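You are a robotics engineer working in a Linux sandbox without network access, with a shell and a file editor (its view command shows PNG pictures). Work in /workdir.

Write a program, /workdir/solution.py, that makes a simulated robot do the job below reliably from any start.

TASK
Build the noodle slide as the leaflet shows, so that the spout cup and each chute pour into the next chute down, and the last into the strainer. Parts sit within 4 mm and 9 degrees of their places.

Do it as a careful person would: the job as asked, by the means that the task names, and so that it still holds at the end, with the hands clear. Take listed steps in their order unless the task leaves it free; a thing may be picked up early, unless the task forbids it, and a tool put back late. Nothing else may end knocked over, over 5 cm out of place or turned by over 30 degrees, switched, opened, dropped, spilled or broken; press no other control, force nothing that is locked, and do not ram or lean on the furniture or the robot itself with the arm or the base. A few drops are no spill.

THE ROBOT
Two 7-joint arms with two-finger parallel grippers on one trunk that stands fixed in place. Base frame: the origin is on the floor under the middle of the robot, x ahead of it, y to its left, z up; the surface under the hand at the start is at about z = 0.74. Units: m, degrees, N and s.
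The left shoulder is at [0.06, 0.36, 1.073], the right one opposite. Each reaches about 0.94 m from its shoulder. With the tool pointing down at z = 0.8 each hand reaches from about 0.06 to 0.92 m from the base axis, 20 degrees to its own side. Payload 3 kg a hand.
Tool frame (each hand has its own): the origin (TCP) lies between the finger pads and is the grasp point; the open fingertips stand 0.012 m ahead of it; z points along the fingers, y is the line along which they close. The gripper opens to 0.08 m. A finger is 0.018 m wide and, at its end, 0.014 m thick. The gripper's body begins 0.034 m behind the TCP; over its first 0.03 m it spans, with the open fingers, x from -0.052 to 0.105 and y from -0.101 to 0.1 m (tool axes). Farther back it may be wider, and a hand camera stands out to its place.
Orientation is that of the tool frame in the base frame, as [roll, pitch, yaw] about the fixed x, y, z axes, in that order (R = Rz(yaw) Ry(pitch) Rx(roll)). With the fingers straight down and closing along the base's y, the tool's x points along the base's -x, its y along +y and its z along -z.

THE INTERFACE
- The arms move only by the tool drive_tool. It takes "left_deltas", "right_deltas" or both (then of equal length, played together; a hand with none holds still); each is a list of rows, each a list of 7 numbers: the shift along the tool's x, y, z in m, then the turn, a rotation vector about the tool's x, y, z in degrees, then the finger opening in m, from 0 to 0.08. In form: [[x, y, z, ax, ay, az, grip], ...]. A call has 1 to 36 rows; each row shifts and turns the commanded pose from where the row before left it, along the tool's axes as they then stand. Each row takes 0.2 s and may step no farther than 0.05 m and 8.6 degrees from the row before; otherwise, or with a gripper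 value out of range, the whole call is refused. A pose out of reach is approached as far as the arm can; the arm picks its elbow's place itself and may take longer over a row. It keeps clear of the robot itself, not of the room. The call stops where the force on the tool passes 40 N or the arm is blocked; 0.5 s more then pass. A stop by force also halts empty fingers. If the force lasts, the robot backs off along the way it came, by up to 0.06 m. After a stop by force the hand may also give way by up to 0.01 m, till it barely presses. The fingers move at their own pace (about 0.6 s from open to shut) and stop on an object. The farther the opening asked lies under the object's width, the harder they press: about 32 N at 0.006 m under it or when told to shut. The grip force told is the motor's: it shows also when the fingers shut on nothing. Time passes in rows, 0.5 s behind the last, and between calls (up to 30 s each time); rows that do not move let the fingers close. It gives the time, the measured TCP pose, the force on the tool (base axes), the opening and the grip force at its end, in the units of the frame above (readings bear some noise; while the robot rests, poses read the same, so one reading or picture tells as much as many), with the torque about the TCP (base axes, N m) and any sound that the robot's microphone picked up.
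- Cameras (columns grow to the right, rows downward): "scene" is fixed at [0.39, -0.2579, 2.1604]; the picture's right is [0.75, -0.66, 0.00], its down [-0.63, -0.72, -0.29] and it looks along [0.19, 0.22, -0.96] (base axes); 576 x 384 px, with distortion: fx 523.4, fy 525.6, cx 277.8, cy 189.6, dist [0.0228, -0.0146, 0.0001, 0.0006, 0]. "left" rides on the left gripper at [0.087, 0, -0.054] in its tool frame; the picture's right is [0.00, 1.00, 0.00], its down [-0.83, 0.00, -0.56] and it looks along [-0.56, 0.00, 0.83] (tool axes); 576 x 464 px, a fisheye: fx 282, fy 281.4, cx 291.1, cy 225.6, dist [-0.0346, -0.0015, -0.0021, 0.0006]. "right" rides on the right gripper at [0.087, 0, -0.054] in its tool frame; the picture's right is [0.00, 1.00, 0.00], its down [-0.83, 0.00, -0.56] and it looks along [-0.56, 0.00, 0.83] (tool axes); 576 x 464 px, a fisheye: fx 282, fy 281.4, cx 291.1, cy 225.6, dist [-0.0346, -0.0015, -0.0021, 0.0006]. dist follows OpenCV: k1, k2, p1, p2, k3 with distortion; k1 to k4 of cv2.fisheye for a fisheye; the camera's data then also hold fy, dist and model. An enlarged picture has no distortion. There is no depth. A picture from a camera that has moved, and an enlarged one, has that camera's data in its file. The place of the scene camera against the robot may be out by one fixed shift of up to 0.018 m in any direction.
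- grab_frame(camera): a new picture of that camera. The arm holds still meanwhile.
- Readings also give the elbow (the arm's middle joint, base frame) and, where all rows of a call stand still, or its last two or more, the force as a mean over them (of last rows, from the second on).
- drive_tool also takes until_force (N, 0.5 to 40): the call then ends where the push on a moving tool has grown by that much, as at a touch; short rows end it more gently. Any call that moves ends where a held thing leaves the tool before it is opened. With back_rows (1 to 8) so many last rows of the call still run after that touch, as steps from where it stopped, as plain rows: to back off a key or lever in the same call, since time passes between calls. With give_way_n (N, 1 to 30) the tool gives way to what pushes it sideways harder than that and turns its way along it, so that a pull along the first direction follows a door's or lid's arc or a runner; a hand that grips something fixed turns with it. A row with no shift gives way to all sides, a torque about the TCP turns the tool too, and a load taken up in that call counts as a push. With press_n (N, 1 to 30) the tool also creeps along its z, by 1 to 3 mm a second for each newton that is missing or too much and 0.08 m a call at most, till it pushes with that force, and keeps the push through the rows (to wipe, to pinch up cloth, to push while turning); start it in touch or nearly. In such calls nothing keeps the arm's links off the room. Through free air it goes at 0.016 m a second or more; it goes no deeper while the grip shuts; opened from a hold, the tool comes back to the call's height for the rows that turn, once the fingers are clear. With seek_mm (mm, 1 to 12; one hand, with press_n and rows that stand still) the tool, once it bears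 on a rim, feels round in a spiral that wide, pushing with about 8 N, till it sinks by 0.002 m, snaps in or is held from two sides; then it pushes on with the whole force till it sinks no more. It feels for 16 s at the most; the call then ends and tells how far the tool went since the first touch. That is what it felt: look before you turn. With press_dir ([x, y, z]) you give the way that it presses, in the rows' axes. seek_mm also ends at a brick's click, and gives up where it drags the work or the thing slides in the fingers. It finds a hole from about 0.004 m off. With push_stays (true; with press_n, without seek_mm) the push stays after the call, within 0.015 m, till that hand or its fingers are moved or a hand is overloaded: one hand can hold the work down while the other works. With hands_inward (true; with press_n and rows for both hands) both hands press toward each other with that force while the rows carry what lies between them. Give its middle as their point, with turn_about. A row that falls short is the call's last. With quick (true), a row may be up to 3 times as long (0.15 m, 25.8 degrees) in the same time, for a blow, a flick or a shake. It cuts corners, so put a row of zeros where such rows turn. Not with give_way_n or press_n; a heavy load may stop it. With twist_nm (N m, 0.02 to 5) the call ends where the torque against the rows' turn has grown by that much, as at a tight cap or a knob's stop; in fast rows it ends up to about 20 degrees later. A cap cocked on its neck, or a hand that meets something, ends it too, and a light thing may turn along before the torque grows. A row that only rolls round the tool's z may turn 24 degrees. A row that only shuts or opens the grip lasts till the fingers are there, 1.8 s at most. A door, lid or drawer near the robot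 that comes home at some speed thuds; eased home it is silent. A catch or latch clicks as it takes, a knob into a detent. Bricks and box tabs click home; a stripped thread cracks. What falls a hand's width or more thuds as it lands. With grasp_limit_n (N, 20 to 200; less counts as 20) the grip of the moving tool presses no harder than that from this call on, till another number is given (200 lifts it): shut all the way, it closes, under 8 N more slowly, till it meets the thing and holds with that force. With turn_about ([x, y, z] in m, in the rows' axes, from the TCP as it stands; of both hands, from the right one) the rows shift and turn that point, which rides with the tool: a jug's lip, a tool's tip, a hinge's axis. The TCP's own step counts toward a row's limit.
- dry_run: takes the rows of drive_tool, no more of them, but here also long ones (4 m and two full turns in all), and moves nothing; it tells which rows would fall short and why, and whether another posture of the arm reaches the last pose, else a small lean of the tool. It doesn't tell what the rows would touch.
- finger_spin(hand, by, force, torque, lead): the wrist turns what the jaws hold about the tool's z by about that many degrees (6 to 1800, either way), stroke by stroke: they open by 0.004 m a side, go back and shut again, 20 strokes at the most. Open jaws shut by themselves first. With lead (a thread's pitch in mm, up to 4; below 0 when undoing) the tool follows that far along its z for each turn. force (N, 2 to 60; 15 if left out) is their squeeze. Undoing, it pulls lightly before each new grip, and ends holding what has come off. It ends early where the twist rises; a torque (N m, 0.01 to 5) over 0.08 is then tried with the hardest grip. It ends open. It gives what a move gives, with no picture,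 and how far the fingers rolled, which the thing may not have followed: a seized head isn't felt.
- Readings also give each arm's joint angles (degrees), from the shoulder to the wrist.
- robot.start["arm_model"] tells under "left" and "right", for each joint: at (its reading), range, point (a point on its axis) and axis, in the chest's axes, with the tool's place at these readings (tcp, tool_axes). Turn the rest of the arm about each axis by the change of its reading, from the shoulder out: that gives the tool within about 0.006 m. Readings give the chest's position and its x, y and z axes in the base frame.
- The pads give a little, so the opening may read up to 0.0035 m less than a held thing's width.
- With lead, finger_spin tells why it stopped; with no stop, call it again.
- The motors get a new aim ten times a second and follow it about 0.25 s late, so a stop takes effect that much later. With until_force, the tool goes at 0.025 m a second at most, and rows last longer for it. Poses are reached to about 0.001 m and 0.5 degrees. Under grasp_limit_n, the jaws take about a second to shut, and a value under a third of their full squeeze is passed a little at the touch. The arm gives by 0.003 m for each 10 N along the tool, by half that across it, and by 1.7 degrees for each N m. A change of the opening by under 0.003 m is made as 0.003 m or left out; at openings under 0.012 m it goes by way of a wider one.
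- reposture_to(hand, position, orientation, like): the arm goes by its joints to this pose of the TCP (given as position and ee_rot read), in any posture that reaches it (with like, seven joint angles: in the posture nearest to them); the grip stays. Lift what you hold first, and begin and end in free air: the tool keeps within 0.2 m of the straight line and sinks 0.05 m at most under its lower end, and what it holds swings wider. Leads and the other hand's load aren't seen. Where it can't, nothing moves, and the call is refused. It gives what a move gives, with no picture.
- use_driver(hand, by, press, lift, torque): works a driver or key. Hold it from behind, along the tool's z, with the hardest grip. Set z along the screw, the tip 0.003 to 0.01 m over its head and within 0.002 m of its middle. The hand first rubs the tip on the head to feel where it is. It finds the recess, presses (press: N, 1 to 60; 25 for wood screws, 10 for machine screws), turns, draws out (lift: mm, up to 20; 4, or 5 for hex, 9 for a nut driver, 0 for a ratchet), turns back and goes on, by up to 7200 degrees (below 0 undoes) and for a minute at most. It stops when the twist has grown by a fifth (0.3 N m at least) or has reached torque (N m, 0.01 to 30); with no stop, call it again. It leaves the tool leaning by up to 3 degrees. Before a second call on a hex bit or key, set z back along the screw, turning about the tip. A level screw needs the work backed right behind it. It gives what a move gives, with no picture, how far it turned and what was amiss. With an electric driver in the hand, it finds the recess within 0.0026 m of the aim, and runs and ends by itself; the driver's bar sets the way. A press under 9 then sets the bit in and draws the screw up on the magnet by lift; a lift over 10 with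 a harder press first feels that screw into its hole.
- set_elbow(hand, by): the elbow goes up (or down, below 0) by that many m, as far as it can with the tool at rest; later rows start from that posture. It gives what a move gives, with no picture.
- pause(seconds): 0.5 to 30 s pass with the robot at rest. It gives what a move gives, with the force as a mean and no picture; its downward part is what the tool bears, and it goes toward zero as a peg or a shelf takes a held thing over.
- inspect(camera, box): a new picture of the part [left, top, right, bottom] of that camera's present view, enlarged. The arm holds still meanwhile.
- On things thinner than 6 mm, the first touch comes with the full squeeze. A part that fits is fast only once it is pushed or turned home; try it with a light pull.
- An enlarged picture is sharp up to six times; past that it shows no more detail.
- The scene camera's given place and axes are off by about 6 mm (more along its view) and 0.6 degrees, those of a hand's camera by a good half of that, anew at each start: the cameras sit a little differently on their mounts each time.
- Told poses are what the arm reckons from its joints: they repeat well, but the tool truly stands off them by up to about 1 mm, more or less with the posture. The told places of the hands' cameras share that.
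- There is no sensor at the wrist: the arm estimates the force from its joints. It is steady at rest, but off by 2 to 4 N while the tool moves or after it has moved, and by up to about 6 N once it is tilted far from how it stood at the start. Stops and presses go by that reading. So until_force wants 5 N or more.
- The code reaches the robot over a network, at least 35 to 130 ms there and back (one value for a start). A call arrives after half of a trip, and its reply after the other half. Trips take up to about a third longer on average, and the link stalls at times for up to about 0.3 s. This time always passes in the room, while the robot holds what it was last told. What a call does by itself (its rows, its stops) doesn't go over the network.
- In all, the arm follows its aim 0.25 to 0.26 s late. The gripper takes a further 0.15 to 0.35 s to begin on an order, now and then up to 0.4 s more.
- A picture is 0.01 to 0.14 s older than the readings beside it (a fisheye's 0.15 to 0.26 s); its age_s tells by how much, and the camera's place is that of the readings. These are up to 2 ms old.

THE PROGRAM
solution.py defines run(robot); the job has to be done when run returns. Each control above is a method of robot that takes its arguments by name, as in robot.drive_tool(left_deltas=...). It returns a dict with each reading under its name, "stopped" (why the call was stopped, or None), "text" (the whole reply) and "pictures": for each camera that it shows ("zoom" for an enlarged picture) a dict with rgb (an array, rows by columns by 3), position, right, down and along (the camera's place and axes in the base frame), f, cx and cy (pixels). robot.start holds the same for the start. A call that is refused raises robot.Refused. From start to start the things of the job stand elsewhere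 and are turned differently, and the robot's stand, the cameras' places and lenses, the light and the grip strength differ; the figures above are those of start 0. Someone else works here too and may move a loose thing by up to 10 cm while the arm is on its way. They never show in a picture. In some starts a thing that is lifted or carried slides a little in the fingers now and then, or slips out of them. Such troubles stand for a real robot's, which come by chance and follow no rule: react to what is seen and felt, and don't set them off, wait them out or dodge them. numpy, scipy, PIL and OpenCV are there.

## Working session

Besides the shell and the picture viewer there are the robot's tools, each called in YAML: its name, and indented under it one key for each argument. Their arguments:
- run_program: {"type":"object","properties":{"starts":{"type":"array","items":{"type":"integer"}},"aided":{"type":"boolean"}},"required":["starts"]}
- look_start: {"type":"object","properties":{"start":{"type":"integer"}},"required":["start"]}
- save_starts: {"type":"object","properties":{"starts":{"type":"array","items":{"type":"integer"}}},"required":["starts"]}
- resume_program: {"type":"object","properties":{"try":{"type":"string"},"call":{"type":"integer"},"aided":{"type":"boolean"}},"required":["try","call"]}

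Start 0 reads:
clock: 0.0
left_position: [0.4477, 0.2824, 1.0421]
left_ee_rot: [-180.0, 0.0, -180.0]
left_ft_force: [0.0, 0.0, 0.0]
left_moment: [0.0, 0.0, 0.0]
left_gripper_width: 0.08
left_finger_force: 0.1
left_joint angles: [5.0, -24.9, 6.1, 148.6, 3.1, 56.3, 8.9]
left_elbow: [0.0009, 0.356, 1.394]
right_position: [0.6541, -0.1684, 1.0035]
right_ee_rot: [-180.0, 0.0, -179.9]
right_ft_force: [0.0, 0.0, 0.0]
right_moment: [0.0, 0.0, 0.0]
right_gripper_width: 0.08
right_finger_force: 0.0
right_joint angles: [13.0, 16.8, 5.3, 106.5, -1.8, 56.9, 19.0]
right_elbow: [0.2241, -0.3138, 1.352]
chest position: [-0.0001, 0.0, 1.0729]
chest axes: [[1.0, 0.0, 0.0], [0.0, 1.0, 0.0], [0.0, 0.0, 1.0]]
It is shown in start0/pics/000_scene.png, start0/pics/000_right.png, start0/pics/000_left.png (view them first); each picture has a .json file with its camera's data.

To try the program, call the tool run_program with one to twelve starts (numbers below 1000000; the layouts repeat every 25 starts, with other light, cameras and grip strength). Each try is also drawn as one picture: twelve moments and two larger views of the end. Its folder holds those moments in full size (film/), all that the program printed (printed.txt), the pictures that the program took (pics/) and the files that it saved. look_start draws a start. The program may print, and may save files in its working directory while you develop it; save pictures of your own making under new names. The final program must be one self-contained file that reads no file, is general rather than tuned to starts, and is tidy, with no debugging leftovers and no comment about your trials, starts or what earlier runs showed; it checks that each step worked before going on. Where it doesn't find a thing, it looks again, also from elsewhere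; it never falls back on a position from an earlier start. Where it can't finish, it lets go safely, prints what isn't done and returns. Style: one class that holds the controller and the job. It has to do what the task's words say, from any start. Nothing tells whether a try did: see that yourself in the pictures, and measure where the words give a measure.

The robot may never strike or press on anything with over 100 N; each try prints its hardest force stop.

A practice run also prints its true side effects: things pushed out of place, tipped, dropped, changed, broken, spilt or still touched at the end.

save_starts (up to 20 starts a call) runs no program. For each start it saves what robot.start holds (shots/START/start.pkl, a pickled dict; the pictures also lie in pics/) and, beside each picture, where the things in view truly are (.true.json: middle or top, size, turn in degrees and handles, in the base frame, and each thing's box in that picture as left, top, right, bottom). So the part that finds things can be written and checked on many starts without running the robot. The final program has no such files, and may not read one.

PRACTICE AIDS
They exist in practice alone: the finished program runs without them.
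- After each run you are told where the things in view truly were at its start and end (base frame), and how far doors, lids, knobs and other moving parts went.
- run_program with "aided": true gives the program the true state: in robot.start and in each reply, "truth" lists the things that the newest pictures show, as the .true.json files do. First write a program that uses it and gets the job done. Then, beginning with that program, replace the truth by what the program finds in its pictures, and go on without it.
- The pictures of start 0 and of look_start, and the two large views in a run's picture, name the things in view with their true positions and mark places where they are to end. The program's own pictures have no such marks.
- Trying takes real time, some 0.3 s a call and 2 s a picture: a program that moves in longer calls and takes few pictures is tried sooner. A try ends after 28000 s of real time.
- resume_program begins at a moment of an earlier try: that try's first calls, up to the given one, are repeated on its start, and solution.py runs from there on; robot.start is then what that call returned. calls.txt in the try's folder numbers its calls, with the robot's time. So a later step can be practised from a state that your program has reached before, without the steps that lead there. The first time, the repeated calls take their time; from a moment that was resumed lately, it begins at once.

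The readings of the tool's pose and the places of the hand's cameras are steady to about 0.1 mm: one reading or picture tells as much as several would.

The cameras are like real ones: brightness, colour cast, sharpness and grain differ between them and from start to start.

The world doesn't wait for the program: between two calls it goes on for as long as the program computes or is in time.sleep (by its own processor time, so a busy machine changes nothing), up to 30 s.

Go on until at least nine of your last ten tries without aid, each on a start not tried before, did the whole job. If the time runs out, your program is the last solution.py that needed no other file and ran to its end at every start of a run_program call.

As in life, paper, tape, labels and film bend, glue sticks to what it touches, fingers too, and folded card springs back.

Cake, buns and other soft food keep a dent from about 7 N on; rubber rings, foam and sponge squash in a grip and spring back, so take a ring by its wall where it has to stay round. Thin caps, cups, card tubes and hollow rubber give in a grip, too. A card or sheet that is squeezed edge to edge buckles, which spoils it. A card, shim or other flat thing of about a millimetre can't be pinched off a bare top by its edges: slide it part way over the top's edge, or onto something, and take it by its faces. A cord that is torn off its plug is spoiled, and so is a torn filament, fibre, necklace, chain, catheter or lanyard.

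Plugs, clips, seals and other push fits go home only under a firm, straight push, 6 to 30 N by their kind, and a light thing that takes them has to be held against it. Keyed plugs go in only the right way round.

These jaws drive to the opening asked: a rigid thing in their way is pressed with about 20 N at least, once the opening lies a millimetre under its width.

```bash
cd /workdir; ls -laR . | head -60; nproc; free -g; python3 -c "import cv2, scipy, numpy; print(cv2.__version__, scipy.__version__, numpy.__version__)"
```

```text
.:
total 16
drwxr-xr-x  4 agent agent 4096 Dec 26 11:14 .
drwxr-xr-x 22 root  root  4096 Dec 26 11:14 ..
drwxr-xr-x  2 agent agent 4096 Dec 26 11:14 pics
drwxr-xr-x  3 agent agent 4096 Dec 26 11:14 start0

./pics:
total 8
drwxr-xr-x 2 agent agent 4096 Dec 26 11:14 .
drwxr-xr-x 4 agent agent 4096 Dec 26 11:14 ..

./start0:
total 12
drwxr-xr-x 3 agent agent 4096 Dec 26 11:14 .
drwxr-xr-x 4 agent agent 4096 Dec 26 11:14 ..
drwxr-xr-x 2 agent agent 4096 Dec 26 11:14 pics

./start0/pics:
total 1060
drwxr-xr-x 2 agent agent   4096 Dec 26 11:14 .
drwxr-xr-x 3 agent agent   4096 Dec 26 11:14 ..
-rw-r--r-- 1 agent agent    272 Jan  1  1970 000_left.json
-rw-r--r-- 1 agent agent 336743 Jan  1  1970 000_left.png
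-rw-r--r-- 1 agent agent    276 Jan  1  1970 000_right.json
-rw-r--r-- 1 agent agent 355960 Jan  1  1970 000_right.png
-rw-r--r-- 1 agent agent    274 Jan  1  1970 000_scene.json
-rw-r--r-- 1 agent agent 366545 Jan  1  1970 000_scene.png
2
               total        used        free      shared  buff/cache   available
Mem:               3           0           3           0           0           3
Swap:              0           0           0
4.12.0 1.16.1 2.3.5
```

View /workdir/start0/pics/000_scene.png

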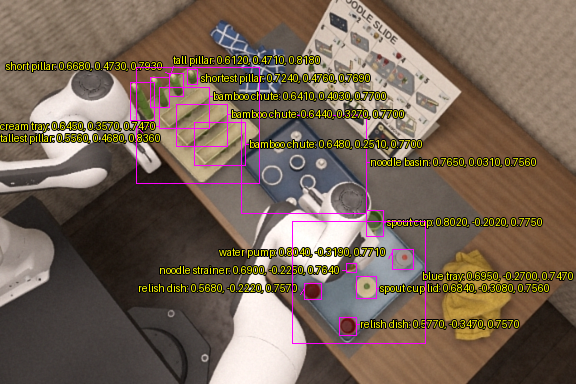

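View /workdir/start0/pics/000_right.png

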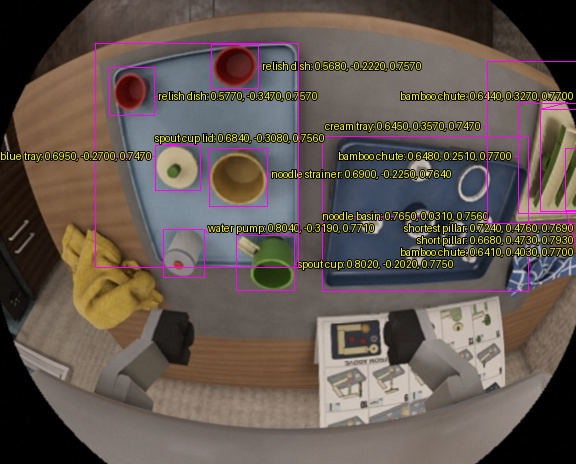

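View /workdir/start0/pics/000_left.png

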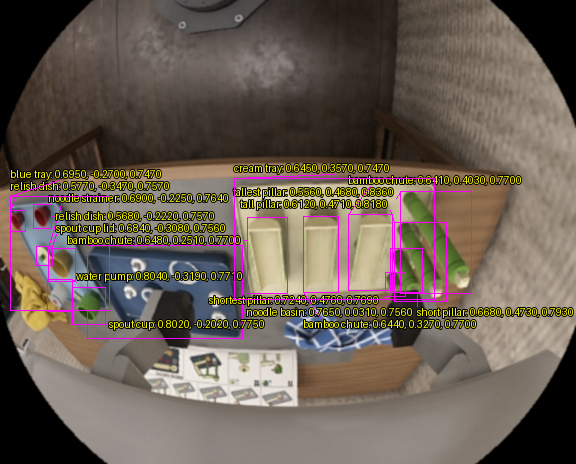

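save_starts:
  starts: [0,1,2,3,4,5,6,7,8,9,10,11]

```text
shots/0: start.pkl, pics/000_scene.true.json, pics/000_right.true.json, pics/000_left.true.json
shots/1: start.pkl, pics/000_scene.true.json, pics/000_right.true.json, pics/000_left.true.json
shots/2: start.pkl, pics/000_scene.true.json, pics/000_right.true.json, pics/000_left.true.json
shots/3: start.pkl, pics/000_scene.true.json, pics/000_right.true.json, pics/000_left.true.json
shots/4: start.pkl, pics/000_scene.true.json, pics/000_right.true.json, pics/000_left.true.json
shots/5: start.pkl, pics/000_scene.true.json, pics/000_right.true.json, pics/000_left.true.json
shots/6: start.pkl, pics/000_scene.true.json, pics/000_right.true.json, pics/000_left.true.json
shots/7: start.pkl, pics/000_scene.true.json, pics/000_right.true.json, pics/000_left.true.json
shots/8: start.pkl, pics/000_scene.true.json, pics/000_right.true.json, pics/000_left.true.json
shots/9: start.pkl, pics/000_scene.true.json, pics/000_right.true.json, pics/000_left.true.json
shots/10: start.pkl, pics/000_scene.true.json, pics/000_right.true.json, pics/000_left.true.json
shots/11: start.pkl, pics/000_scene.true.json, pics/000_right.true.json, pics/000_left.true.json
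```

```bash
cd /workdir; cat start0/pics/*.json
```

```text
{"position": [0.3607, 0.2834, 1.0955], "right": [0.0003, 1.0, -0.0002], "down": [0.8274, -0.0, 0.5616], "along": [0.5616, -0.0004, -0.8274], "f": 282.0, "cx": 291.1, "cy": 225.6, "fy": 281.4, "dist": [-0.0346, -0.0015, -0.0021, 0.0006], "model": "fisheye", "age_s": 0.235}{"position": [0.5679, -0.1691, 1.0578], "right": [-0.0004, 1.0, -0.0005], "down": [0.8275, 0.0006, 0.5614], "along": [0.5614, -0.0001, -0.8275], "f": 282.0, "cx": 291.1, "cy": 225.6, "fy": 281.4, "dist": [-0.0346, -0.0015, -0.0021, 0.0006], "model": "fisheye", "age_s": 0.249}{"position": [0.39, -0.2579, 2.1604], "right": [0.7548, -0.656, 0.0], "down": [-0.6279, -0.7225, -0.2895], "along": [0.1899, 0.2185, -0.9572], "f": 523.4, "cx": 277.8, "cy": 189.6, "fy": 525.6, "dist": [0.0228, -0.0146, 0.0001, 0.0006, 0], "model": "radial", "age_s": 0.109}
```

save_starts:
  starts: [12,13,14,15,16,17,18,19,20,21,22,23,24]

```text
shots/12: start.pkl, pics/000_scene.true.json, pics/000_right.true.json, pics/000_left.true.json
shots/13: start.pkl, pics/000_scene.true.json, pics/000_right.true.json, pics/000_left.true.json
shots/14: start.pkl, pics/000_scene.true.json, pics/000_right.true.json, pics/000_left.true.json
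shots/15: start.pkl, pics/000_scene.true.json, pics/000_right.true.json, pics/000_left.true.json
shots/16: start.pkl, pics/000_scene.true.json, pics/000_right.true.json, pics/000_left.true.json
shots/17: start.pkl, pics/000_scene.true.json, pics/000_right.true.json, pics/000_left.true.json
shots/18: start.pkl, pics/000_scene.true.json, pics/000_right.true.json, pics/000_left.true.json
shots/19: start.pkl, pics/000_scene.true.json, pics/000_right.true.json, pics/000_left.true.json
shots/20: start.pkl, pics/000_scene.true.json, pics/000_right.true.json, pics/000_left.true.json
shots/21: start.pkl, pics/000_scene.true.json, pics/000_right.true.json, pics/000_left.true.json
shots/22: start.pkl, pics/000_scene.true.json, pics/000_right.true.json, pics/000_left.true.json
shots/23: start.pkl, pics/000_scene.true.json, pics/000_right.true.json, pics/000_left.true.json
shots/24: start.pkl, pics/000_scene.true.json, pics/000_right.true.json, pics/000_left.true.json
```

```bash
cd /workdir; ls -R shots/0; cat shots/0/pics/000_scene.true.json; python3 -c "
import pickle
s=pickle.load(open('shots/0/start.pkl','rb'))
for k,v in s.items():
    if k=='pictures':
        for c,p in v.items(): print(c,{a:(b if a!='rgb' else b.shape) for a,b in p.items()})
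    else: print(k,':',v)
"
```

```text
shots/0:
pics
start.pkl

shots/0/pics:
000_left.json
000_left.png
000_left.true.json
000_right.json
000_right.png
000_right.true.json
000_scene.json
000_scene.png
000_scene.true.json
{"time_s": 0.0, "things": [{"name": "noodle basin", "centre": [0.765, 0.031, 0.756], "size": [0.3, 0.22, 0.032], "yaw": -92.0, "tilt": 0, "foot_top_z": [0.74, 0.772], "box": [241, 115, 366, 213]}, {"name": "shortest pillar", "centre": [0.724, 0.476, 0.769], "size": [0.026, 0.026, 0.05], "yaw": 2.0, "tilt": 0, "foot_top_z": [0.744, 0.794], "box": [187, 69, 197, 84]}, {"name": "short pillar", "centre": [0.668, 0.473, 0.793], "size": [0.026, 0.026, 0.099], "yaw": 2.0, "tilt": 0, "foot_top_z": [0.744, 0.843], "box": [169, 73, 183, 96]}, {"name": "tall pillar", "centre": [0.612, 0.471, 0.818], "size": [0.026, 0.026, 0.148], "yaw": 2.0, "tilt": 0, "foot_top_z": [0.744, 0.892], "box": [150, 77, 169, 107]}, {"name": "tallest pillar", "centre": [0.556, 0.468, 0.836], "size": [0.026, 0.026, 0.185], "yaw": 2.0, "tilt": 0, "foot_top_z": [0.744, 0.929], "box": [130, 82, 154, 120]}, {"name": "bamboo chute", "centre": [0.648, 0.251, 0.77], "size": [0.152, 0.046, 0.053], "yaw": 2.0, "tilt": 0, "foot_top_z": [0.744, 0.797], "box": [194, 122, 245, 165]}, {"name": "bamboo chute", "centre": [0.644, 0.327, 0.77], "size": [0.152, 0.046, 0.053], "yaw": 2.0, "tilt": 0, "foot_top_z": [0.744, 0.797], "box": [176, 104, 227, 146]}, {"name": "bamboo chute", "centre": [0.641, 0.403, 0.77], "size": [0.152, 0.046, 0.053], "yaw": 2.0, "tilt": 0, "foot_top_z": [0.744, 0.797], "box": [159, 87, 209, 128]}, {"name": "spout cup", "centre": [0.802, -0.202, 0.775], "size": [0.079, 0.054, 0.062], "yaw": -128.0, "tilt": 0, "foot_top_z": [0.744, 0.806], "box": [366, 210, 383, 236]}, {"name": "spout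 cup lid", "centre": [0.684, -0.308, 0.756], "size": [0.056, 0.056, 0.025], "yaw": 176.0, "tilt": 0, "foot_top_z": [0.744, 0.769], "box": [356, 276, 376, 298]}, {"name": "water pump", "centre": [0.804, -0.319, 0.771], "size": [0.045, 0.045, 0.055], "yaw": 115.0, "tilt": 0, "foot_top_z": [0.744, 0.799], "box": [392, 249, 413, 269]}, {"name": "noodle strainer", "centre": [0.69, -0.225, 0.764], "size": [0.062, 0.062, 0.041], "yaw": -180.0, "tilt": 0, "foot_top_z": [0.744, 0.785], "box": [346, 263, 356, 272]}, {"name": "relish dish", "centre": [0.568, -0.222, 0.757], "size": [0.044, 0.042, 0.027], "yaw": 70.0, "tilt": 0, "foot_top_z": [0.744, 0.771], "box": [304, 283, 321, 299]}, {"name": "relish dish", "centre": [0.577, -0.347, 0.757], "size": [0.044, 0.042, 0.027], "yaw": 42.0, "tilt": 0, "foot_top_z": [0.744, 0.771], "box": [339, 317, 356, 335]}, {"name": "blue tray", "centre": [0.695, -0.27, 0.747], "size": [0.22, 0.3, 0.014], "yaw": -90.0, "tilt": 0, "foot_top_z": [0.74, 0.754], "box": [292, 221, 425, 343]}, {"name": "cream tray", "centre": [0.645, 0.357, 0.747], "size": [0.23, 0.3, 0.014], "yaw": 2.0, "tilt": 0, "foot_top_z": [0.74, 0.754], "box": [136, 67, 259, 183]}]}stopped : None
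text : clock: 0.0
left_position: [0.4477, 0.2824, 1.0421]
left_ee_rot: [-180.0, 0.0, -180.0]
left_ft_force: [0.0, 0.0, 0.0]
left_moment: [0.0, 0.0, 0.0]
left_gripper_width: 0.08
left_finger_force: 0.1
left_joint angles: [5.0, -24.9, 6.1, 148.6, 3.1, 56.3, 8.9]
left_elbow: [0.0009, 0.356, 1.394]
right_position: [0.6541, -0.1684, 1.0035]
right_ee_rot: [-180.0, 0.0, -179.9]
right_ft_force: [0.0, 0.0, 0.0]
right_moment: [0.0, 0.0, 0.0]
right_gripper_width: 0.08
right_finger_force: 0.0
right_joint angles: [13.0, 16.8, 5.3, 106.5, -1.8, 56.9, 19.0]
right_elbow: [0.2241, -0.3138, 1.352]
chest position: [-0.0001, 0.0, 1.0729]
chest axes: [[1.0, 0.0, 0.0], [0.0, 1.0, 0.0], [0.0, 0.0, 1.0]]
clock : 0.0
left_position : [0.4477, 0.2824, 1.0421]
left_ee_rot : [-180.0, 0.0, -180.0]
left_ft_force : [0.0, 0.0, 0.0]
left_moment : [0.0, 0.0, 0.0]
left_gripper_width : 0.08
left_finger_force : 0.1
left_joint angles : [5.0, -24.9, 6.1, 148.6, 3.1, 56.3, 8.9]
left_elbow : [0.0009, 0.356, 1.394]
right_position : [0.6541, -0.1684, 1.0035]
right_ee_rot : [-180.0, 0.0, -179.9]
right_ft_force : [0.0, 0.0, 0.0]
right_moment : [0.0, 0.0, 0.0]
right_gripper_width : 0.08
right_finger_force : 0.0
right_joint angles : [13.0, 16.8, 5.3, 106.5, -1.8, 56.9, 19.0]
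right_elbow : [0.2241, -0.3138, 1.352]
chest position : [-0.0001, 0.0, 1.0729]
chest axes : [[1.0, 0.0, 0.0], [0.0, 1.0, 0.0], [0.0, 0.0, 1.0]]
scene {'position': array([ 0.39  , -0.2579,  2.1604]), 'right': array([ 0.7548, -0.656 ,  0.    ]), 'down': array([-0.6279, -0.7225, -0.2895]), 'along': array([ 0.1899,  0.2185, -0.9572]), 'f': 523.4, 'cx': 277.8, 'cy': 189.6, 'fy': 525.6, 'dist': array([ 0.0228, -0.0146,  0.0001,  0.0006,  0.    ]), 'model': 'radial', 'age_s': 0.109, 'rgb': (384, 576, 3)}
right {'position': array([ 0.5679, -0.1691,  1.0578]), 'right': array([-4.e-04,  1.e+00, -5.e-04]), 'down': array([8.275e-01, 6.000e-04, 5.614e-01]), 'along': array([ 5.614e-01, -1.000e-04, -8.275e-01]), 'f': 282.0, 'cx': 291.1, 'cy': 225.6, 'fy': 281.4, 'dist': array([-0.0346, -0.0015, -0.0021,  0.0006]), 'model': 'fisheye', 'age_s': 0.249, 'rgb': (464, 576, 3)}
left {'position': array([0.3607, 0.2834, 1.0955]), 'right': array([ 3.e-04,  1.e+00, -2.e-04]), 'down': array([ 0.8274, -0.    ,  0.5616]), 'along': array([ 5.616e-01, -4.000e-04, -8.274e-01]), 'f': 282.0, 'cx': 291.1, 'cy': 225.6, 'fy': 281.4, 'dist': array([-0.0346, -0.0015, -0.0021,  0.0006]), 'model': 'fisheye', 'age_s': 0.235, 'rgb': (464, 576, 3)}
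arm_model : {'left': {'at': [5.04, -24.89, 6.07, 148.57, 3.06, 56.26, 8.87], 'range': [[-164.0, 164.0], [-99.0, 99.0], [-164.0, 164.0], [6.0, 174.0], [-164.0, 164.0], [-33.0, 179.0], [-209.0, 119.0]], 'point': [[0.06, 0.36, 0.0], [0.06, 0.36, 0.0], [-0.0725, 0.3717, 0.2867], [0.0009, 0.3565, 0.3212], [0.3609, 0.2959, 0.1762], [0.3609, 0.2959, 0.1762], [0.4478, 0.2824, 0.0692]], 'axis': [[0.0, 0.0, -1.0], [0.0879, 0.9961, 0.0], [0.4192, -0.037, -0.9071], [0.183, 0.9821, 0.0445], [-0.8214, 0.1279, 0.5558], [0.1539, 0.9881, 0.0001], [0.0004, -0.0002, 1.0]], 'slides': [False, False, False, False, False, False, False], 'tcp': [0.4478, 0.2824, -0.0308], 'tool_axes': [[-1.0, -0.0003, 0.0004], [-0.0003, 1.0, 0.0002], [-0.0004, 0.0002, -1.0]]}, 'right': {'at': [12.99, 16.8, 5.3, 106.45, -1.82, 56.85, 19.01], 'range': [[-164.0, 164.0], [-99.0, 99.0], [-164.0, 164.0], [6.0, 174.0], [-164.0, 164.0], [-33.0, 179.0], [-209.0, 119.0]], 'point': [[0.06, -0.36, 0.0], [0.06, -0.36, 0.0], [0.149, -0.3395, 0.3025], [0.2239, -0.3144, 0.2788], [0.5712, -0.1971, 0.1377], [0.5712, -0.1971, 0.1377], [0.6543, -0.1684, 0.0306]], 'axis': [[0.0, 0.0, 1.0], [-0.2247, 0.9744, 0.0], [0.2816, 0.0649, 0.9573], [-0.31, 0.9504, 0.0267], [0.7911, 0.2734, -0.5472], [-0.3266, 0.9452, 0.0001], [-0.0005, -0.0001, -1.0]], 'slides': [False, False, False, False, False, False, False], 'tcp': [0.6543, -0.1684, -0.0694], 'tool_axes': [[-1.0, -0.001, 0.0005], [-0.001, 1.0, -0.0001], [-0.0005, -0.0001, -1.0]]}}
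```

```bash
cd /workdir; cat > montage.py <<'E'
import sys, cv2, numpy as np
def montage(files, cols, out, scale=1.0):
    ims=[cv2.imread(f) if isinstance(f,str) else f for f in files]
    ims=[cv2.resize(i,None,fx=scale,fy=scale,interpolation=cv2.INTER_AREA if scale<1 else cv2.INTER_CUBIC) for i in ims]
    h=max(i.shape[0] for i in ims); w=max(i.shape[1] for i in ims)
    rows=(len(ims)+cols-1)//cols
    M=np.zeros((rows*h,cols*w,3),np.uint8)
    for k,i in enumerate(ims):
        r,c=divmod(k,cols); M[r*h:r*h+i.shape[0],c*w:c*w+i.shape[1]]=i
    cv2.imwrite(out,M)
if __name__=='__main__':
    montage(sys.argv[4:],int(sys.argv[2]),sys.argv[1],float(sys.argv[3]))
E
mkdir -p v; python3 montage.py v/a.png 3 1 shots/{0,1,2,3,4,5,6,7,8}/pics/000_scene.png
python3 - <<'E'
import json,pickle
for s in range(25):
    t=json.load(open(f'shots/{s}/pics/000_scene.true.json'))['things']
    st=pickle.load(open(f'shots/{s}/start.pkl','rb'))
    print(s, 'L',st['left_position'],'R',st['right_position'], [ (x['name'],x['centre'],x['yaw']) for x in t if x['name'] in('noodle basin','blue tray','cream tray')], len(t))
E
```

```text
0 L [0.4477, 0.2824, 1.0421] R [0.6541, -0.1684, 1.0035] [('noodle basin', [0.765, 0.031, 0.756], -92.0), ('blue tray', [0.695, -0.27, 0.747], -90.0), ('cream tray', [0.645, 0.357, 0.747], 2.0)] 16
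1 L [0.4703, 0.2661, 1.0838] R [0.4066, -0.0575, 1.0772] [('noodle basin', [0.758, 0.061, 0.756], -91.0), ('cream tray', [0.653, 0.425, 0.747], -5.0)] 15
2 L [0.5737, 0.2418, 1.0079] R [0.6076, -0.2401, 1.0561] [('noodle basin', [0.767, 0.012, 0.756], -87.0), ('cream tray', [0.651, 0.355, 0.747], 3.0), ('blue tray', [0.695, -0.27, 0.747], -90.0)] 16
3 L [0.5718, 0.3182, 0.9877] R [0.5389, -0.1907, 0.9884] [('noodle basin', [0.827, -0.001, 0.756], -10.0), ('cream tray', [0.705, 0.35, 0.747], 0.0), ('blue tray', [0.744, -0.268, 0.747], -93.0)] 16
4 L [0.5667, 0.1997, 1.0436] R [0.5991, -0.3444, 1.048] [('noodle basin', [0.741, -0.075, 0.756], -87.0), ('cream tray', [0.655, 0.25, 0.747], 0.0), ('blue tray', [0.695, -0.37, 0.747], -90.0)] 16
5 L [0.6318, 0.1017, 1.0729] R [0.48, -0.3236, 1.0689] [('noodle basin', [0.737, -0.113, 0.756], -94.0), ('cream tray', [0.657, 0.215, 0.747], 0.0), ('blue tray', [0.695, -0.42, 0.747], -90.0)] 16
6 L [0.6556, 0.228, 0.9922] R [0.5395, -0.1945, 1.0565] [('noodle basin', [0.791, -0.022, 0.756], -167.0), ('cream tray', [0.709, 0.292, 0.747], 0.0)] 16
7 L [0.5952, 0.3123, 1.0547] R [0.4941, -0.1501, 1.048] [('noodle basin', [0.753, 0.07, 0.756], -87.0), ('cream tray', [0.655, 0.4, 0.747], 0.0), ('blue tray', [0.695, -0.22, 0.747], -90.0)] 16
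8 L [0.5012, 0.1692, 0.9912] R [0.6107, -0.2709, 1.0336] [('noodle basin', [0.772, -0.026, 0.756], -83.0), ('blue tray', [0.693, -0.316, 0.747], -90.0), ('cream tray', [0.653, 0.312, 0.747], -5.0)] 16
9 L [0.6153, 0.2643, 1.0086] R [0.6111, -0.2652, 1.0019] [('noodle basin', [0.749, 0.015, 0.756], -91.0), ('blue tray', [0.695, -0.27, 0.747], -90.0), ('cream tray', [0.655, 0.35, 0.747], 0.0)] 16
10 L [0.5953, 0.1439, 1.0748] R [0.467, -0.2755, 1.0858] [('noodle basin', [0.796, -0.132, 0.756], 178.0), ('cream tray', [0.706, 0.214, 0.747], 1.0)] 15
11 L [0.5378, 0.1345, 1.0072] R [0.5687, -0.3139, 1.0286] [('noodle basin', [0.785, -0.08, 0.756], -90.0), ('cream tray', [0.707, 0.25, 0.747], -3.0), ('blue tray', [0.745, -0.37, 0.747], -90.0)] 16
12 L [0.5393, 0.3307, 1.0869] R [0.5007, -0.1767, 1.0356] [('noodle basin', [0.752, 0.082, 0.756], -94.0), ('blue tray', [0.7, -0.238, 0.747], -86.0), ('cream tray', [0.651, 0.417, 0.747], 3.0)] 16
13 L [0.5235, 0.1818, 1.0117] R [0.5944, -0.2965, 0.9969] [('noodle basin', [0.743, -0.119, 0.756], -93.0), ('cream tray', [0.637, 0.212, 0.747], 0.0), ('blue tray', [0.695, -0.42, 0.747], -90.0)] 16
14 L [0.5732, 0.2333, 1.0751] R [0.5514, -0.2852, 1.0158] [('noodle basin', [0.835, -0.036, 0.756], -94.0), ('blue tray', [0.745, -0.32, 0.747], -90.0), ('cream tray', [0.697, 0.311, 0.747], -2.0)] 16
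15 L [0.5063, 0.2289, 1.0697] R [0.5858, -0.1345, 1.0428] [('noodle basin', [0.78, 0.041, 0.756], -171.0), ('blue tray', [0.686, -0.281, 0.747], -85.0), ('cream tray', [0.642, 0.368, 0.747], 1.0)] 16
16 L [0.598, 0.3237, 0.9909] R [0.5805, -0.2091, 1.0253] [('noodle basin', [0.757, 0.0, 0.756], -84.0), ('cream tray', [0.644, 0.337, 0.747], 1.0), ('blue tray', [0.695, -0.32, 0.747], -90.0)] 16
17 L [0.5806, 0.3678, 1.0678] R [0.4764, -0.2004, 0.9826] [('noodle basin', [0.778, 0.029, 0.756], -99.0), ('blue tray', [0.693, -0.274, 0.747], -91.0), ('cream tray', [0.656, 0.368, 0.747], -2.0)] 16
18 L [0.5751, 0.2185, 1.0762] R [0.4908, -0.1884, 1.0885] [('noodle basin', [0.805, 0.025, 0.756], 167.0), ('cream tray', [0.698, 0.343, 0.747], -1.0), ('blue tray', [0.745, -0.32, 0.747], -90.0)] 16
19 L [0.5123, 0.2235, 1.0725] R [0.5862, -0.2104, 1.0646] [('noodle basin', [0.759, -0.057, 0.756], 172.0), ('blue tray', [0.695, -0.331, 0.747], -91.0), ('cream tray', [0.638, 0.3, 0.747], 0.0)] 16
20 L [0.63, 0.1548, 1.0782] R [0.5574, -0.252, 1.0507] [('noodle basin', [0.792, -0.067, 0.756], -94.0), ('cream tray', [0.705, 0.262, 0.747], 2.0), ('blue tray', [0.745, -0.37, 0.747], -90.0)] 16
21 L [0.6142, 0.2713, 0.9849] R [0.5786, -0.2466, 1.078] [('noodle basin', [0.805, 0.024, 0.756], -92.0), ('cream tray', [0.705, 0.35, 0.747], 0.0), ('blue tray', [0.745, -0.27, 0.747], -90.0)] 16
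22 L [0.5578, 0.1374, 1.0708] R [0.4927, -0.35, 0.9861] [('noodle basin', [0.757, -0.119, 0.756], -91.0), ('blue tray', [0.712, -0.417, 0.747], -94.0), ('cream tray', [0.651, 0.205, 0.747], 1.0)] 16
23 L [0.5879, 0.2172, 1.0173] R [0.4642, -0.2739, 1.0143] [('noodle basin', [0.775, -0.056, 0.756], 166.0), ('cream tray', [0.651, 0.284, 0.747], -4.0), ('blue tray', [0.693, -0.365, 0.747], -89.0)] 16
24 L [0.6098, 0.309, 0.9984] R [0.5812, -0.1442, 1.0508] [('noodle basin', [0.793, 0.039, 0.756], -88.0), ('cream tray', [0.663, 0.366, 0.747], 1.0), ('blue tray', [0.694, -0.252, 0.747], -90.0)] 16
```

View /workdir/v/a.png

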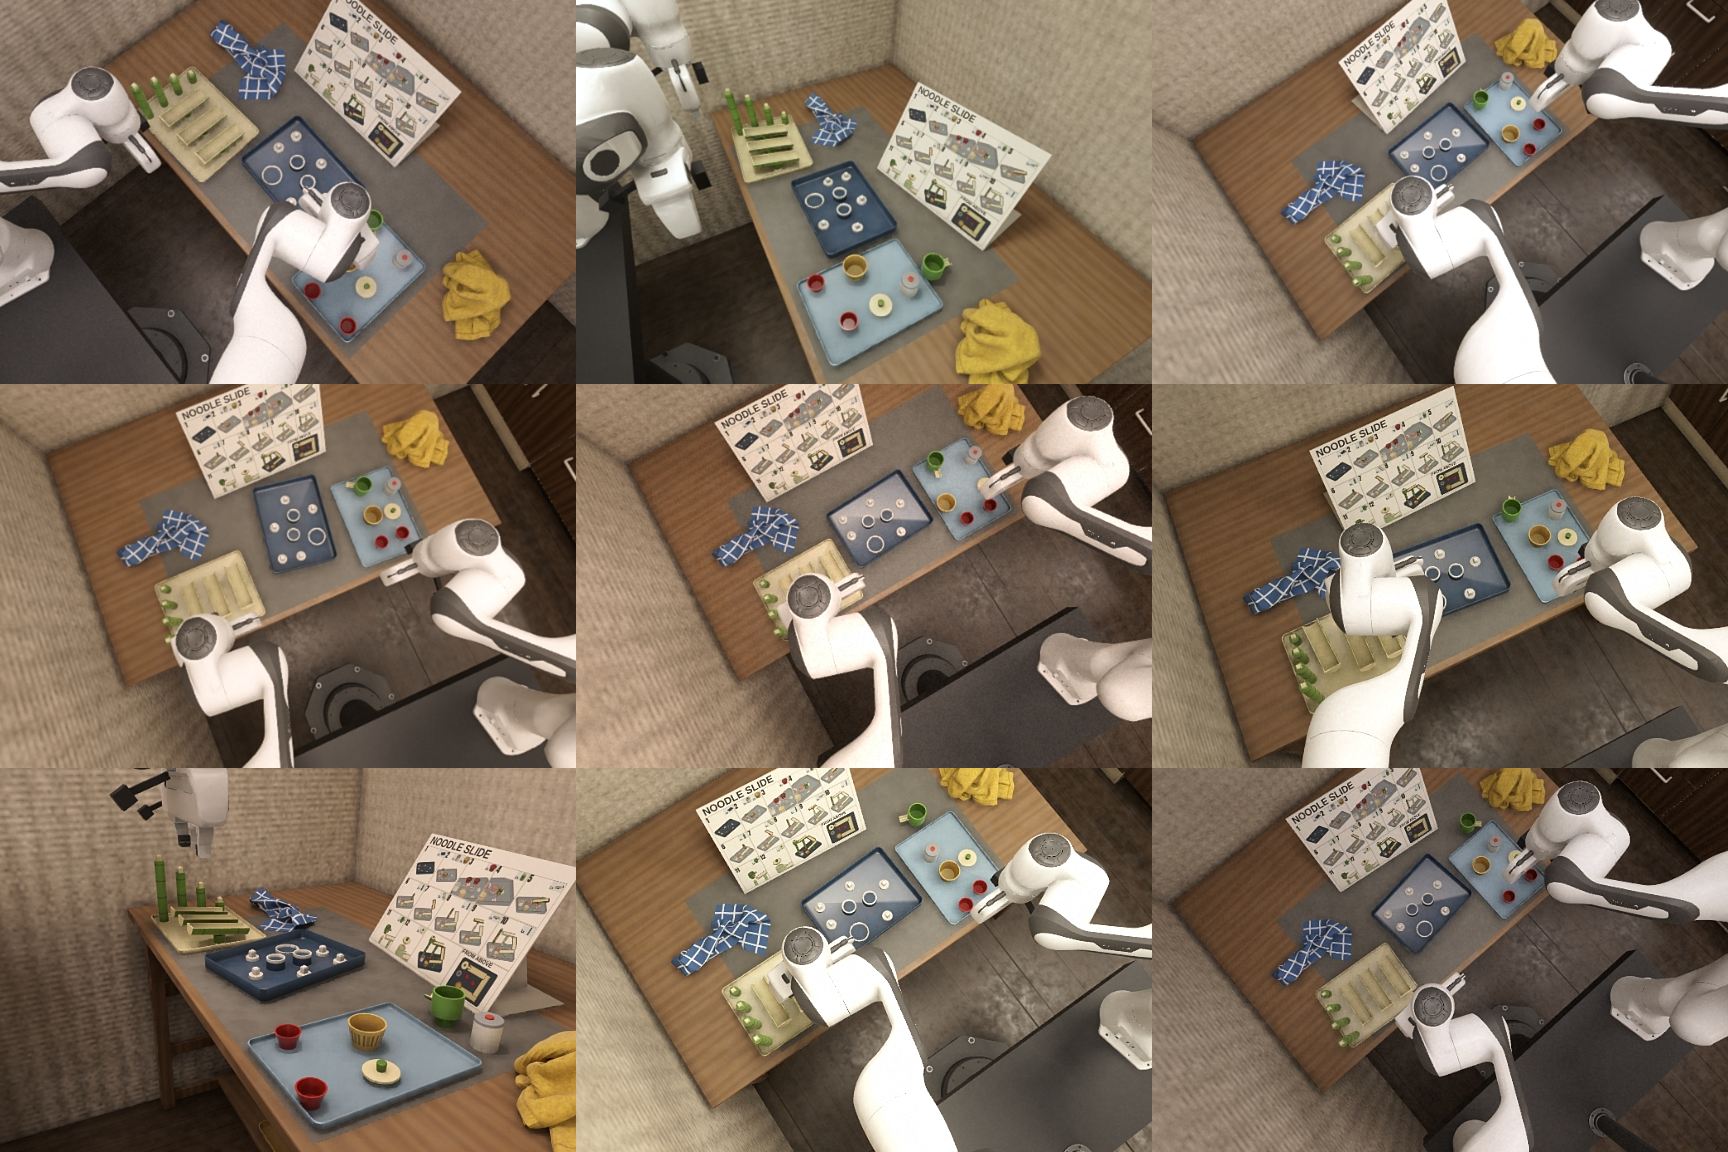

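```bash
cd /workdir; cat > lib0.py <<'E'
import numpy as np, cv2, pickle, json, time
from scipy.spatial.transform import Rotation as Rot

def down(yaw=0.0, pitch=0.0):
    """fingers down; yaw 0: tool x along base -x. pitch>0 leans the fingers toward the tool's -x (forward)"""
    return Rot.from_euler('z', yaw, degrees=True).as_matrix() @ Rot.from_euler('y', -pitch, degrees=True).as_matrix() @ np.diag([-1.,1,-1])

class B:
    def __init__(s, robot):
        s.r=robot; s.last=robot.start; s.grip={'left':0.08,'right':0.08}; s.n=0; s.store=[]
        for h in s.grip: s.grip[h]=min(0.08,max(0,robot.start[h+'_gripper_width']))
    def pose(s,h):
        return np.array(s.last[h+'_position'],float), Rot.from_euler('xyz',s.last[h+'_ee_rot'],degrees=True).as_matrix()
    def call(s,name,**k):
        out=getattr(s.r,name)(**k)
        if 'left_position' in out: s.last=out
        return out
    def rows(s,p0,R0,p1,R1,g,step=0.045,turn=8.0):
        rv=Rot.from_matrix(R0.T@R1).as_rotvec()
        n=int(max(1,np.ceil(np.linalg.norm(p1-p0)/step),np.ceil(np.degrees(np.linalg.norm(rv))/turn)))
        rows=[];R=R0
        for i in range(n):
            d=R.T@(p1-p0)/n
            rows.append([*map(float,d),*map(float,np.degrees(rv)/n),float(g)])
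            R=R@Rot.from_rotvec(rv/n).as_matrix()
        return rows
    def move(s,h,p,R=None,g=None,step=0.045,turn=8.0,**k):
        p0,R0=s.pose(h)
        if R is None: R=R0
        if g is not None: s.grip[h]=g
        rows=s.rows(p0,R0,np.array(p,float),R,s.grip[h],step,turn)
        for i in range(0,len(rows),36):
            out=s.call('drive_tool',**{h+'_deltas':rows[i:i+36]},**k)
            if out['stopped']: print('stopped',out['stopped']); break
        q,Q=s.pose(h)
        print(h,'->',np.round(p,4),'err mm',np.round((q-p)*1000,1),'ang',round(np.degrees(np.linalg.norm(Rot.from_matrix(Q.T@R).as_rotvec())),2),'F',out[h+'_ft_force'],'w',out[h+'_gripper_width'],'j',out[h+'_joint angles'])
        return out
    def shot(s,cam,box=None,tag=''):
        out=s.call('grab_frame',camera=cam) if box is None else s.call('inspect',camera=cam,box=[int(b) for b in box])
        p=out['pictures'][cam if box is None else 'zoom']
        s.store.append(dict(tag=tag,cam=cam,pic=p,truth=out.get('truth'),read={k:v for k,v in s.last.items() if k not in('pictures','text','truth','arm_model')}))
        return p
    def save(s):
        pickle.dump(s.store,open('store.pkl','wb'))
E
cat lib0.py > solution.py; cat >> solution.py <<'E'

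def run(robot):
    b=B(robot)
    print(robot.start.get('truth'))
    b.move('left',[0.5,0.35,1.1],down(0))
    out=b.move('right',[0.72,0.0,1.05],down(0,25))
    print(out.keys()); print(out['text']); print({k:{a:(x if a!='rgb' else x.shape) for a,x in v.items()} for k,v in out['pictures'].items()})
    b.shot('right')
    p=b.shot('right',[100,100,480,400])
    print({a:(x if a!='rgb' else x.shape) for a,x in p.items()})
    b.move('right',[0.78,0.0,0.98],down(0,25))
    b.shot('right')
    b.save()
E
```

```text
(no output)
```

run_program:
  starts: [0]
  aided: true

```text
start 0: the program ran to its end; ended at 5 s after 6 calls; force stops 0; side effects: none; picture: runs/003_start0/film.png
truly, at the start (base frame, m): noodle basin middle [0.765, 0.031, 0.756], turned -92.0 degrees; shortest pillar middle [0.724, 0.476, 0.769], turned 2.0 degrees; short pillar middle [0.668, 0.473, 0.793], turned 2.0 degrees; tall pillar middle [0.612, 0.471, 0.818], turned 2.0 degrees; tallest pillar middle [0.556, 0.468, 0.836], turned 2.0 degrees; bamboo chute middle [0.648, 0.251, 0.77], turned 2.0 degrees; bamboo chute middle [0.644, 0.327, 0.77], turned 2.0 degrees; bamboo chute middle [0.641, 0.403, 0.77], turned 2.0 degrees; spout cup middle [0.802, -0.202, 0.775], turned -128.0 degrees; spout cup lid middle [0.684, -0.308, 0.756], turned 176.0 degrees; water pump middle [0.804, -0.319, 0.771], turned 115.0 degrees; noodle strainer middle [0.69, -0.225, 0.764], turned -180.0 degrees; relish dish middle [0.568, -0.222, 0.757], turned 70.0 degrees; relish dish middle [0.577, -0.347, 0.757], turned 42.0 degrees; blue tray middle [0.695, -0.27, 0.747], turned -90.0 degrees; cream tray middle [0.645, 0.357, 0.747], turned 2.0 degrees
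truly, at the end (base frame, m): noodle basin middle [0.765, 0.031, 0.756], turned -92.0 degrees; shortest pillar middle [0.724, 0.476, 0.769], turned 2.0 degrees; short pillar middle [0.668, 0.473, 0.793], turned 2.0 degrees; tall pillar middle [0.612, 0.471, 0.818], turned 2.0 degrees; tallest pillar middle [0.556, 0.468, 0.836], turned 2.0 degrees; bamboo chute middle [0.648, 0.251, 0.77], turned 2.0 degrees; bamboo chute middle [0.644, 0.327, 0.77], turned 2.0 degrees; bamboo chute middle [0.641, 0.403, 0.77], turned 2.0 degrees; spout cup middle [0.802, -0.202, 0.775], turned -128.0 degrees; spout cup lid middle [0.684, -0.308, 0.756], turned 176.0 degrees; water pump middle [0.804, -0.319, 0.771], turned 115.0 degrees; noodle strainer middle [0.69, -0.225, 0.764], turned -180.0 degrees; relish dish middle [0.568, -0.222, 0.757], turned 70.0 degrees; relish dish middle [0.577, -0.347, 0.757], turned 42.0 degrees; noodle slide leaflet middle [1.075, 0.091, 0.873], turned -89.0 degrees; blue tray middle [0.695, -0.27, 0.747], turned -90.0 degrees
0.062, 0.041], 'yaw': -180.0, 'tilt': 0, 'foot_top_z': [0.744, 0.785]}, {'name': 'relish dish', 'centre': [0.568, -0.222, 0.757], 'size': [0.044, 0.042, 0.027], 'yaw': 70.0, 'tilt': 0, 'foot_top_z': [0.744, 0.771]}, {'name': 'relish dish', 'centre': [0.577, -0.347, 0.757], 'size': [0.044, 0.042, 0.027], 'yaw': 42.0, 'tilt': 0, 'foot_top_z': [0.744, 0.771]}, {'name': 'blue tray', 'centre': [0.695, -0.27, 0.747], 'size': [0.22, 0.3, 0.014], 'yaw': -90.0, 'tilt': 0, 'foot_top_z': [0.74, 0.754]}, {'name': 'cream tray', 'centre': [0.645, 0.357, 0.747], 'size': [0.23, 0.3, 0.014], 'yaw': 2.0, 'tilt': 0, 'foot_top_z': [0.74, 0.754]}]
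left -> [0.5  0.35 1.1 ] err mm [-0.3  0.5  0.8] ang 0.1 F [-1.4, -2.2, -2.3] w 0.08 j [1.0, -19.9, 0.2, 135.4, 0.2, 64.6, 1.1]
right -> [0.72 0.   1.05] err mm [ 0.5 -0.3 -0.2] ang 0.41 F [-1.6, -3.4, 0.2] w 0.08 j [28.1, 27.2, 2.7, 90.5, -20.5, 42.3, 43.5]
dict_keys(['stopped', 'text', 'clock', 'left_position', 'left_ee_rot', 'left_ft_force', 'left_moment', 'left_gripper_width', 'left_finger_force', 'left_joint angles', 'left_elbow', 'right_position', 'right_ee_rot', 'right_ft_force', 'right_moment', 'right_gripper_width', 'right_finger_force', 'right_joint angles', 'right_elbow', "right joints allow a turn about the tool's z of", 'chest position', 'chest axes', 'truth', 'pictures'])
clock: 2.8
left_position: [0.4995, 0.3501, 1.1003]
left_ee_rot: [-180.0, 0.0, -180.0]
left_ft_force: [-0.7, -1.2, -1.3]
left_moment: [0.02, -0.19, -0.03]
left_gripper_width: 0.08
left_finger_force: 0.1
left_joint angles: [1.0, -20.0, 0.3, 135.5, 0.1, 64.5, 1.2]
left_elbow: [0.029, 0.3599, 1.398]
right_position: [0.7205, -0.0003, 1.0498]
right_ee_rot: [180.0, 24.9, 179.6]
right_ft_force: [-1.6, -3.4, 0.2]
right_moment: [0.44, -0.19, 0.1]
right_gripper_width: 0.08
right_finger_force: 0.0
right_joint angles: [28.1, 27.2, 2.7, 90.5, -20.5, 42.3, 43.5]
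right_elbow: [0.25, -0.254, 1.316]
right joints allow a turn about the tool's z of: [80.0, -270.0]
chest position: [-0.0001, -0.0002, 1.0729]
chest axes: [[1.0, 0.0001, 0.0], [-0.0001, 1.0, 0.0002], [0.0, -0.0002, 1.0]]
{}
{'position': array([6.191e-01, 2.000e-04, 1.062e+00]), 'right': array([ 5.e-03,  1.e+00, -1.e-04]), 'down': array([ 0.5123, -0.0024,  0.8588]), 'along': array([ 0.8588, -0.0043, -0.5123]), 'f': 281.6, 'cx': 290.5, 'cy': 240.0, 'age_s': 0.251, 'rgb': (576, 576, 3)}
right -> [0.78 0.   0.98] err mm [0.  0.4 0.9] ang 0.37 F [-0.4, -2.6, 0.6] w 0.08 j [26.4, 41.5, 2.1, 77.7, -19.9, 39.8, 40.4]
```

```bash
cd /workdir; ls -R runs/003_start0; cat runs/003_start0/calls.txt; cat runs/003_start0/pics/*.json | head -c 3000
```

```text
runs/003_start0:
calls.txt
film
film.png
pics
printed.txt
solution.py
store.pkl

runs/003_start0/film:
00_0s.png
01_0s.png
02_0s.png
03_5s.png
04_5s.png
05_5s.png
06_5s.png
07_5s.png
08_5s.png
09_5s.png
10_5s.png
11_5s.png

runs/003_start0/pics:
000_left.json
000_left.png
000_right.json
000_right.png
000_scene.json
000_scene.png
003_right.json
003_right.png
004_zoom.json
004_zoom.png
007_right.json
007_right.png
1 1.2 s drive_tool
2 2.8 s drive_tool
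3 3.0 s grab_frame
4 3.1 s inspect
5 5.1 s drive_tool
6 5.2 s grab_frame
{"position": [0.3607, 0.2834, 1.0955], "right": [0.0003, 1.0, -0.0002], "down": [0.8274, -0.0, 0.5616], "along": [0.5616, -0.0004, -0.8274], "f": 282.0, "cx": 291.1, "cy": 225.6, "fy": 281.4, "dist": [-0.0346, -0.0015, -0.0021, 0.0006], "model": "fisheye", "age_s": 0.235}{"position": [0.5679, -0.1691, 1.0578], "right": [-0.0004, 1.0, -0.0005], "down": [0.8275, 0.0006, 0.5614], "along": [0.5614, -0.0001, -0.8275], "f": 282.0, "cx": 291.1, "cy": 225.6, "fy": 281.4, "dist": [-0.0346, -0.0015, -0.0021, 0.0006], "model": "fisheye", "age_s": 0.249}{"position": [0.39, -0.2579, 2.1604], "right": [0.7548, -0.656, 0.0], "down": [-0.6279, -0.7225, -0.2895], "along": [0.1899, 0.2185, -0.9572], "f": 523.4, "cx": 277.8, "cy": 189.6, "fy": 525.6, "dist": [0.0228, -0.0146, 0.0001, 0.0006, 0], "model": "radial", "age_s": 0.109}{"position": [0.6192, 0.0005, 1.0618], "right": [0.0056, 1.0, -0.0007], "down": [0.5132, -0.0022, 0.8582], "along": [0.8582, -0.0052, -0.5132], "f": 282.0, "cx": 291.1, "cy": 225.6, "fy": 281.4, "dist": [-0.0346, -0.0015, -0.0021, 0.0006], "model": "fisheye", "age_s": 0.255}{"position": [0.6191, 0.0002, 1.062], "right": [0.005, 1.0, -0.0001], "down": [0.5123, -0.0024, 0.8588], "along": [0.8588, -0.0043, -0.5123], "f": 281.6, "cx": 290.5, "cy": 240.0, "age_s": 0.251}{"position": [0.6791, -0.0008, 0.9932], "right": [-0.0054, 1.0, 0.0015], "down": [0.5102, 0.0015, 0.8601], "along": [0.8601, 0.0054, -0.5102], "f": 282.0, "cx": 291.1, "cy": 225.6, "fy": 281.4, "dist": [-0.0346, -0.0015, -0.0021, 0.0006], "model": "fisheye", "age_s": 0.249}
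```

```bash
cd /workdir; python3 montage.py v/a.png 3 1 runs/003_start0/pics/{003_right,004_zoom,007_right}.png
```

```text
(no output)
```

View /workdir/v/a.png

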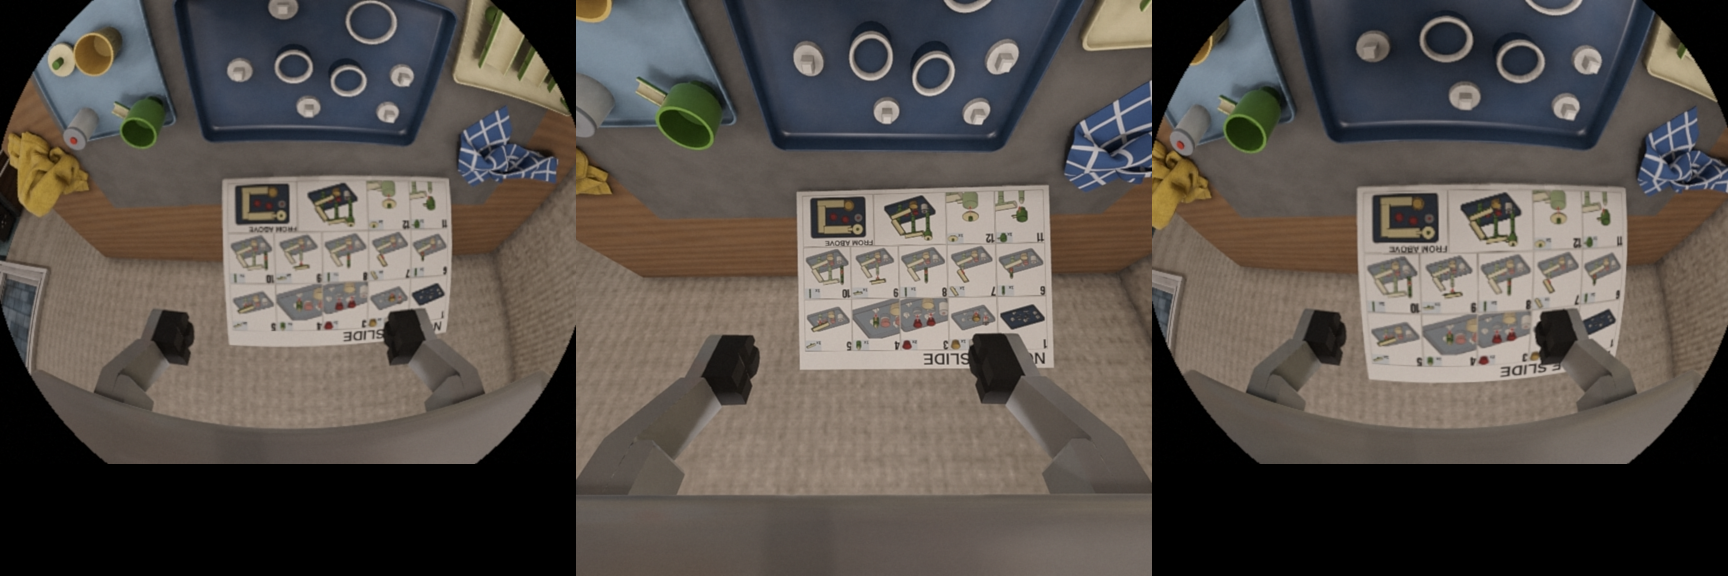

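```bash
cd /workdir; cat >> lib0.py <<'E'

def project(pic, P):
    P=np.atleast_2d(np.array(P,float))-pic['position']
    x,y,z=P@pic['right'],P@pic['down'],P@pic['along']
    fy=pic.get('fy',pic['f'])
    if pic.get('model')=='fisheye':
        r=np.hypot(x,y)+1e-12; t=np.arctan2(r,z); k=pic['dist']
        d=t*(1+k[0]*t**2+k[1]*t**4+k[2]*t**6+k[3]*t**8)
        u,v=x/r*d,y/r*d
    else:
        u,v=x/z,y/z
        if pic.get('model')=='radial':
            k1,k2,p1,p2,k3=pic['dist']; r2=u*u+v*v; s=1+k1*r2+k2*r2**2+k3*r2**3
            u,v=u*s+2*p1*u*v+p2*(r2+2*u*u), v*s+p1*(r2+2*v*v)+2*p2*u*v
    return np.stack([pic['f']*u+pic['cx'],fy*v+pic['cy']],1)
E
cat lib0.py > solution.py; cat >> solution.py <<'E'

def run(robot):
    b=B(robot)
    b.move('left',[0.5,0.35,1.1],down(0))
    b.move('right',[0.72,0.0,1.05],down(0,25))
    b.move('right',[0.84,0.06,1.06],down(0,32))
    p=b.shot('right')
    c=project(p,[1.075,0.091,0.873])[0]
    print(c)
    for j in (-1,0,1):
        for i in (-1.5,-0.5,0.5,1.5):
            u,v=c[0]+i*80,c[1]+j*70
            b.shot('right',[u-50,v-50,u+50,v+50])
    b.save()
E
```

```text
(no output)
```

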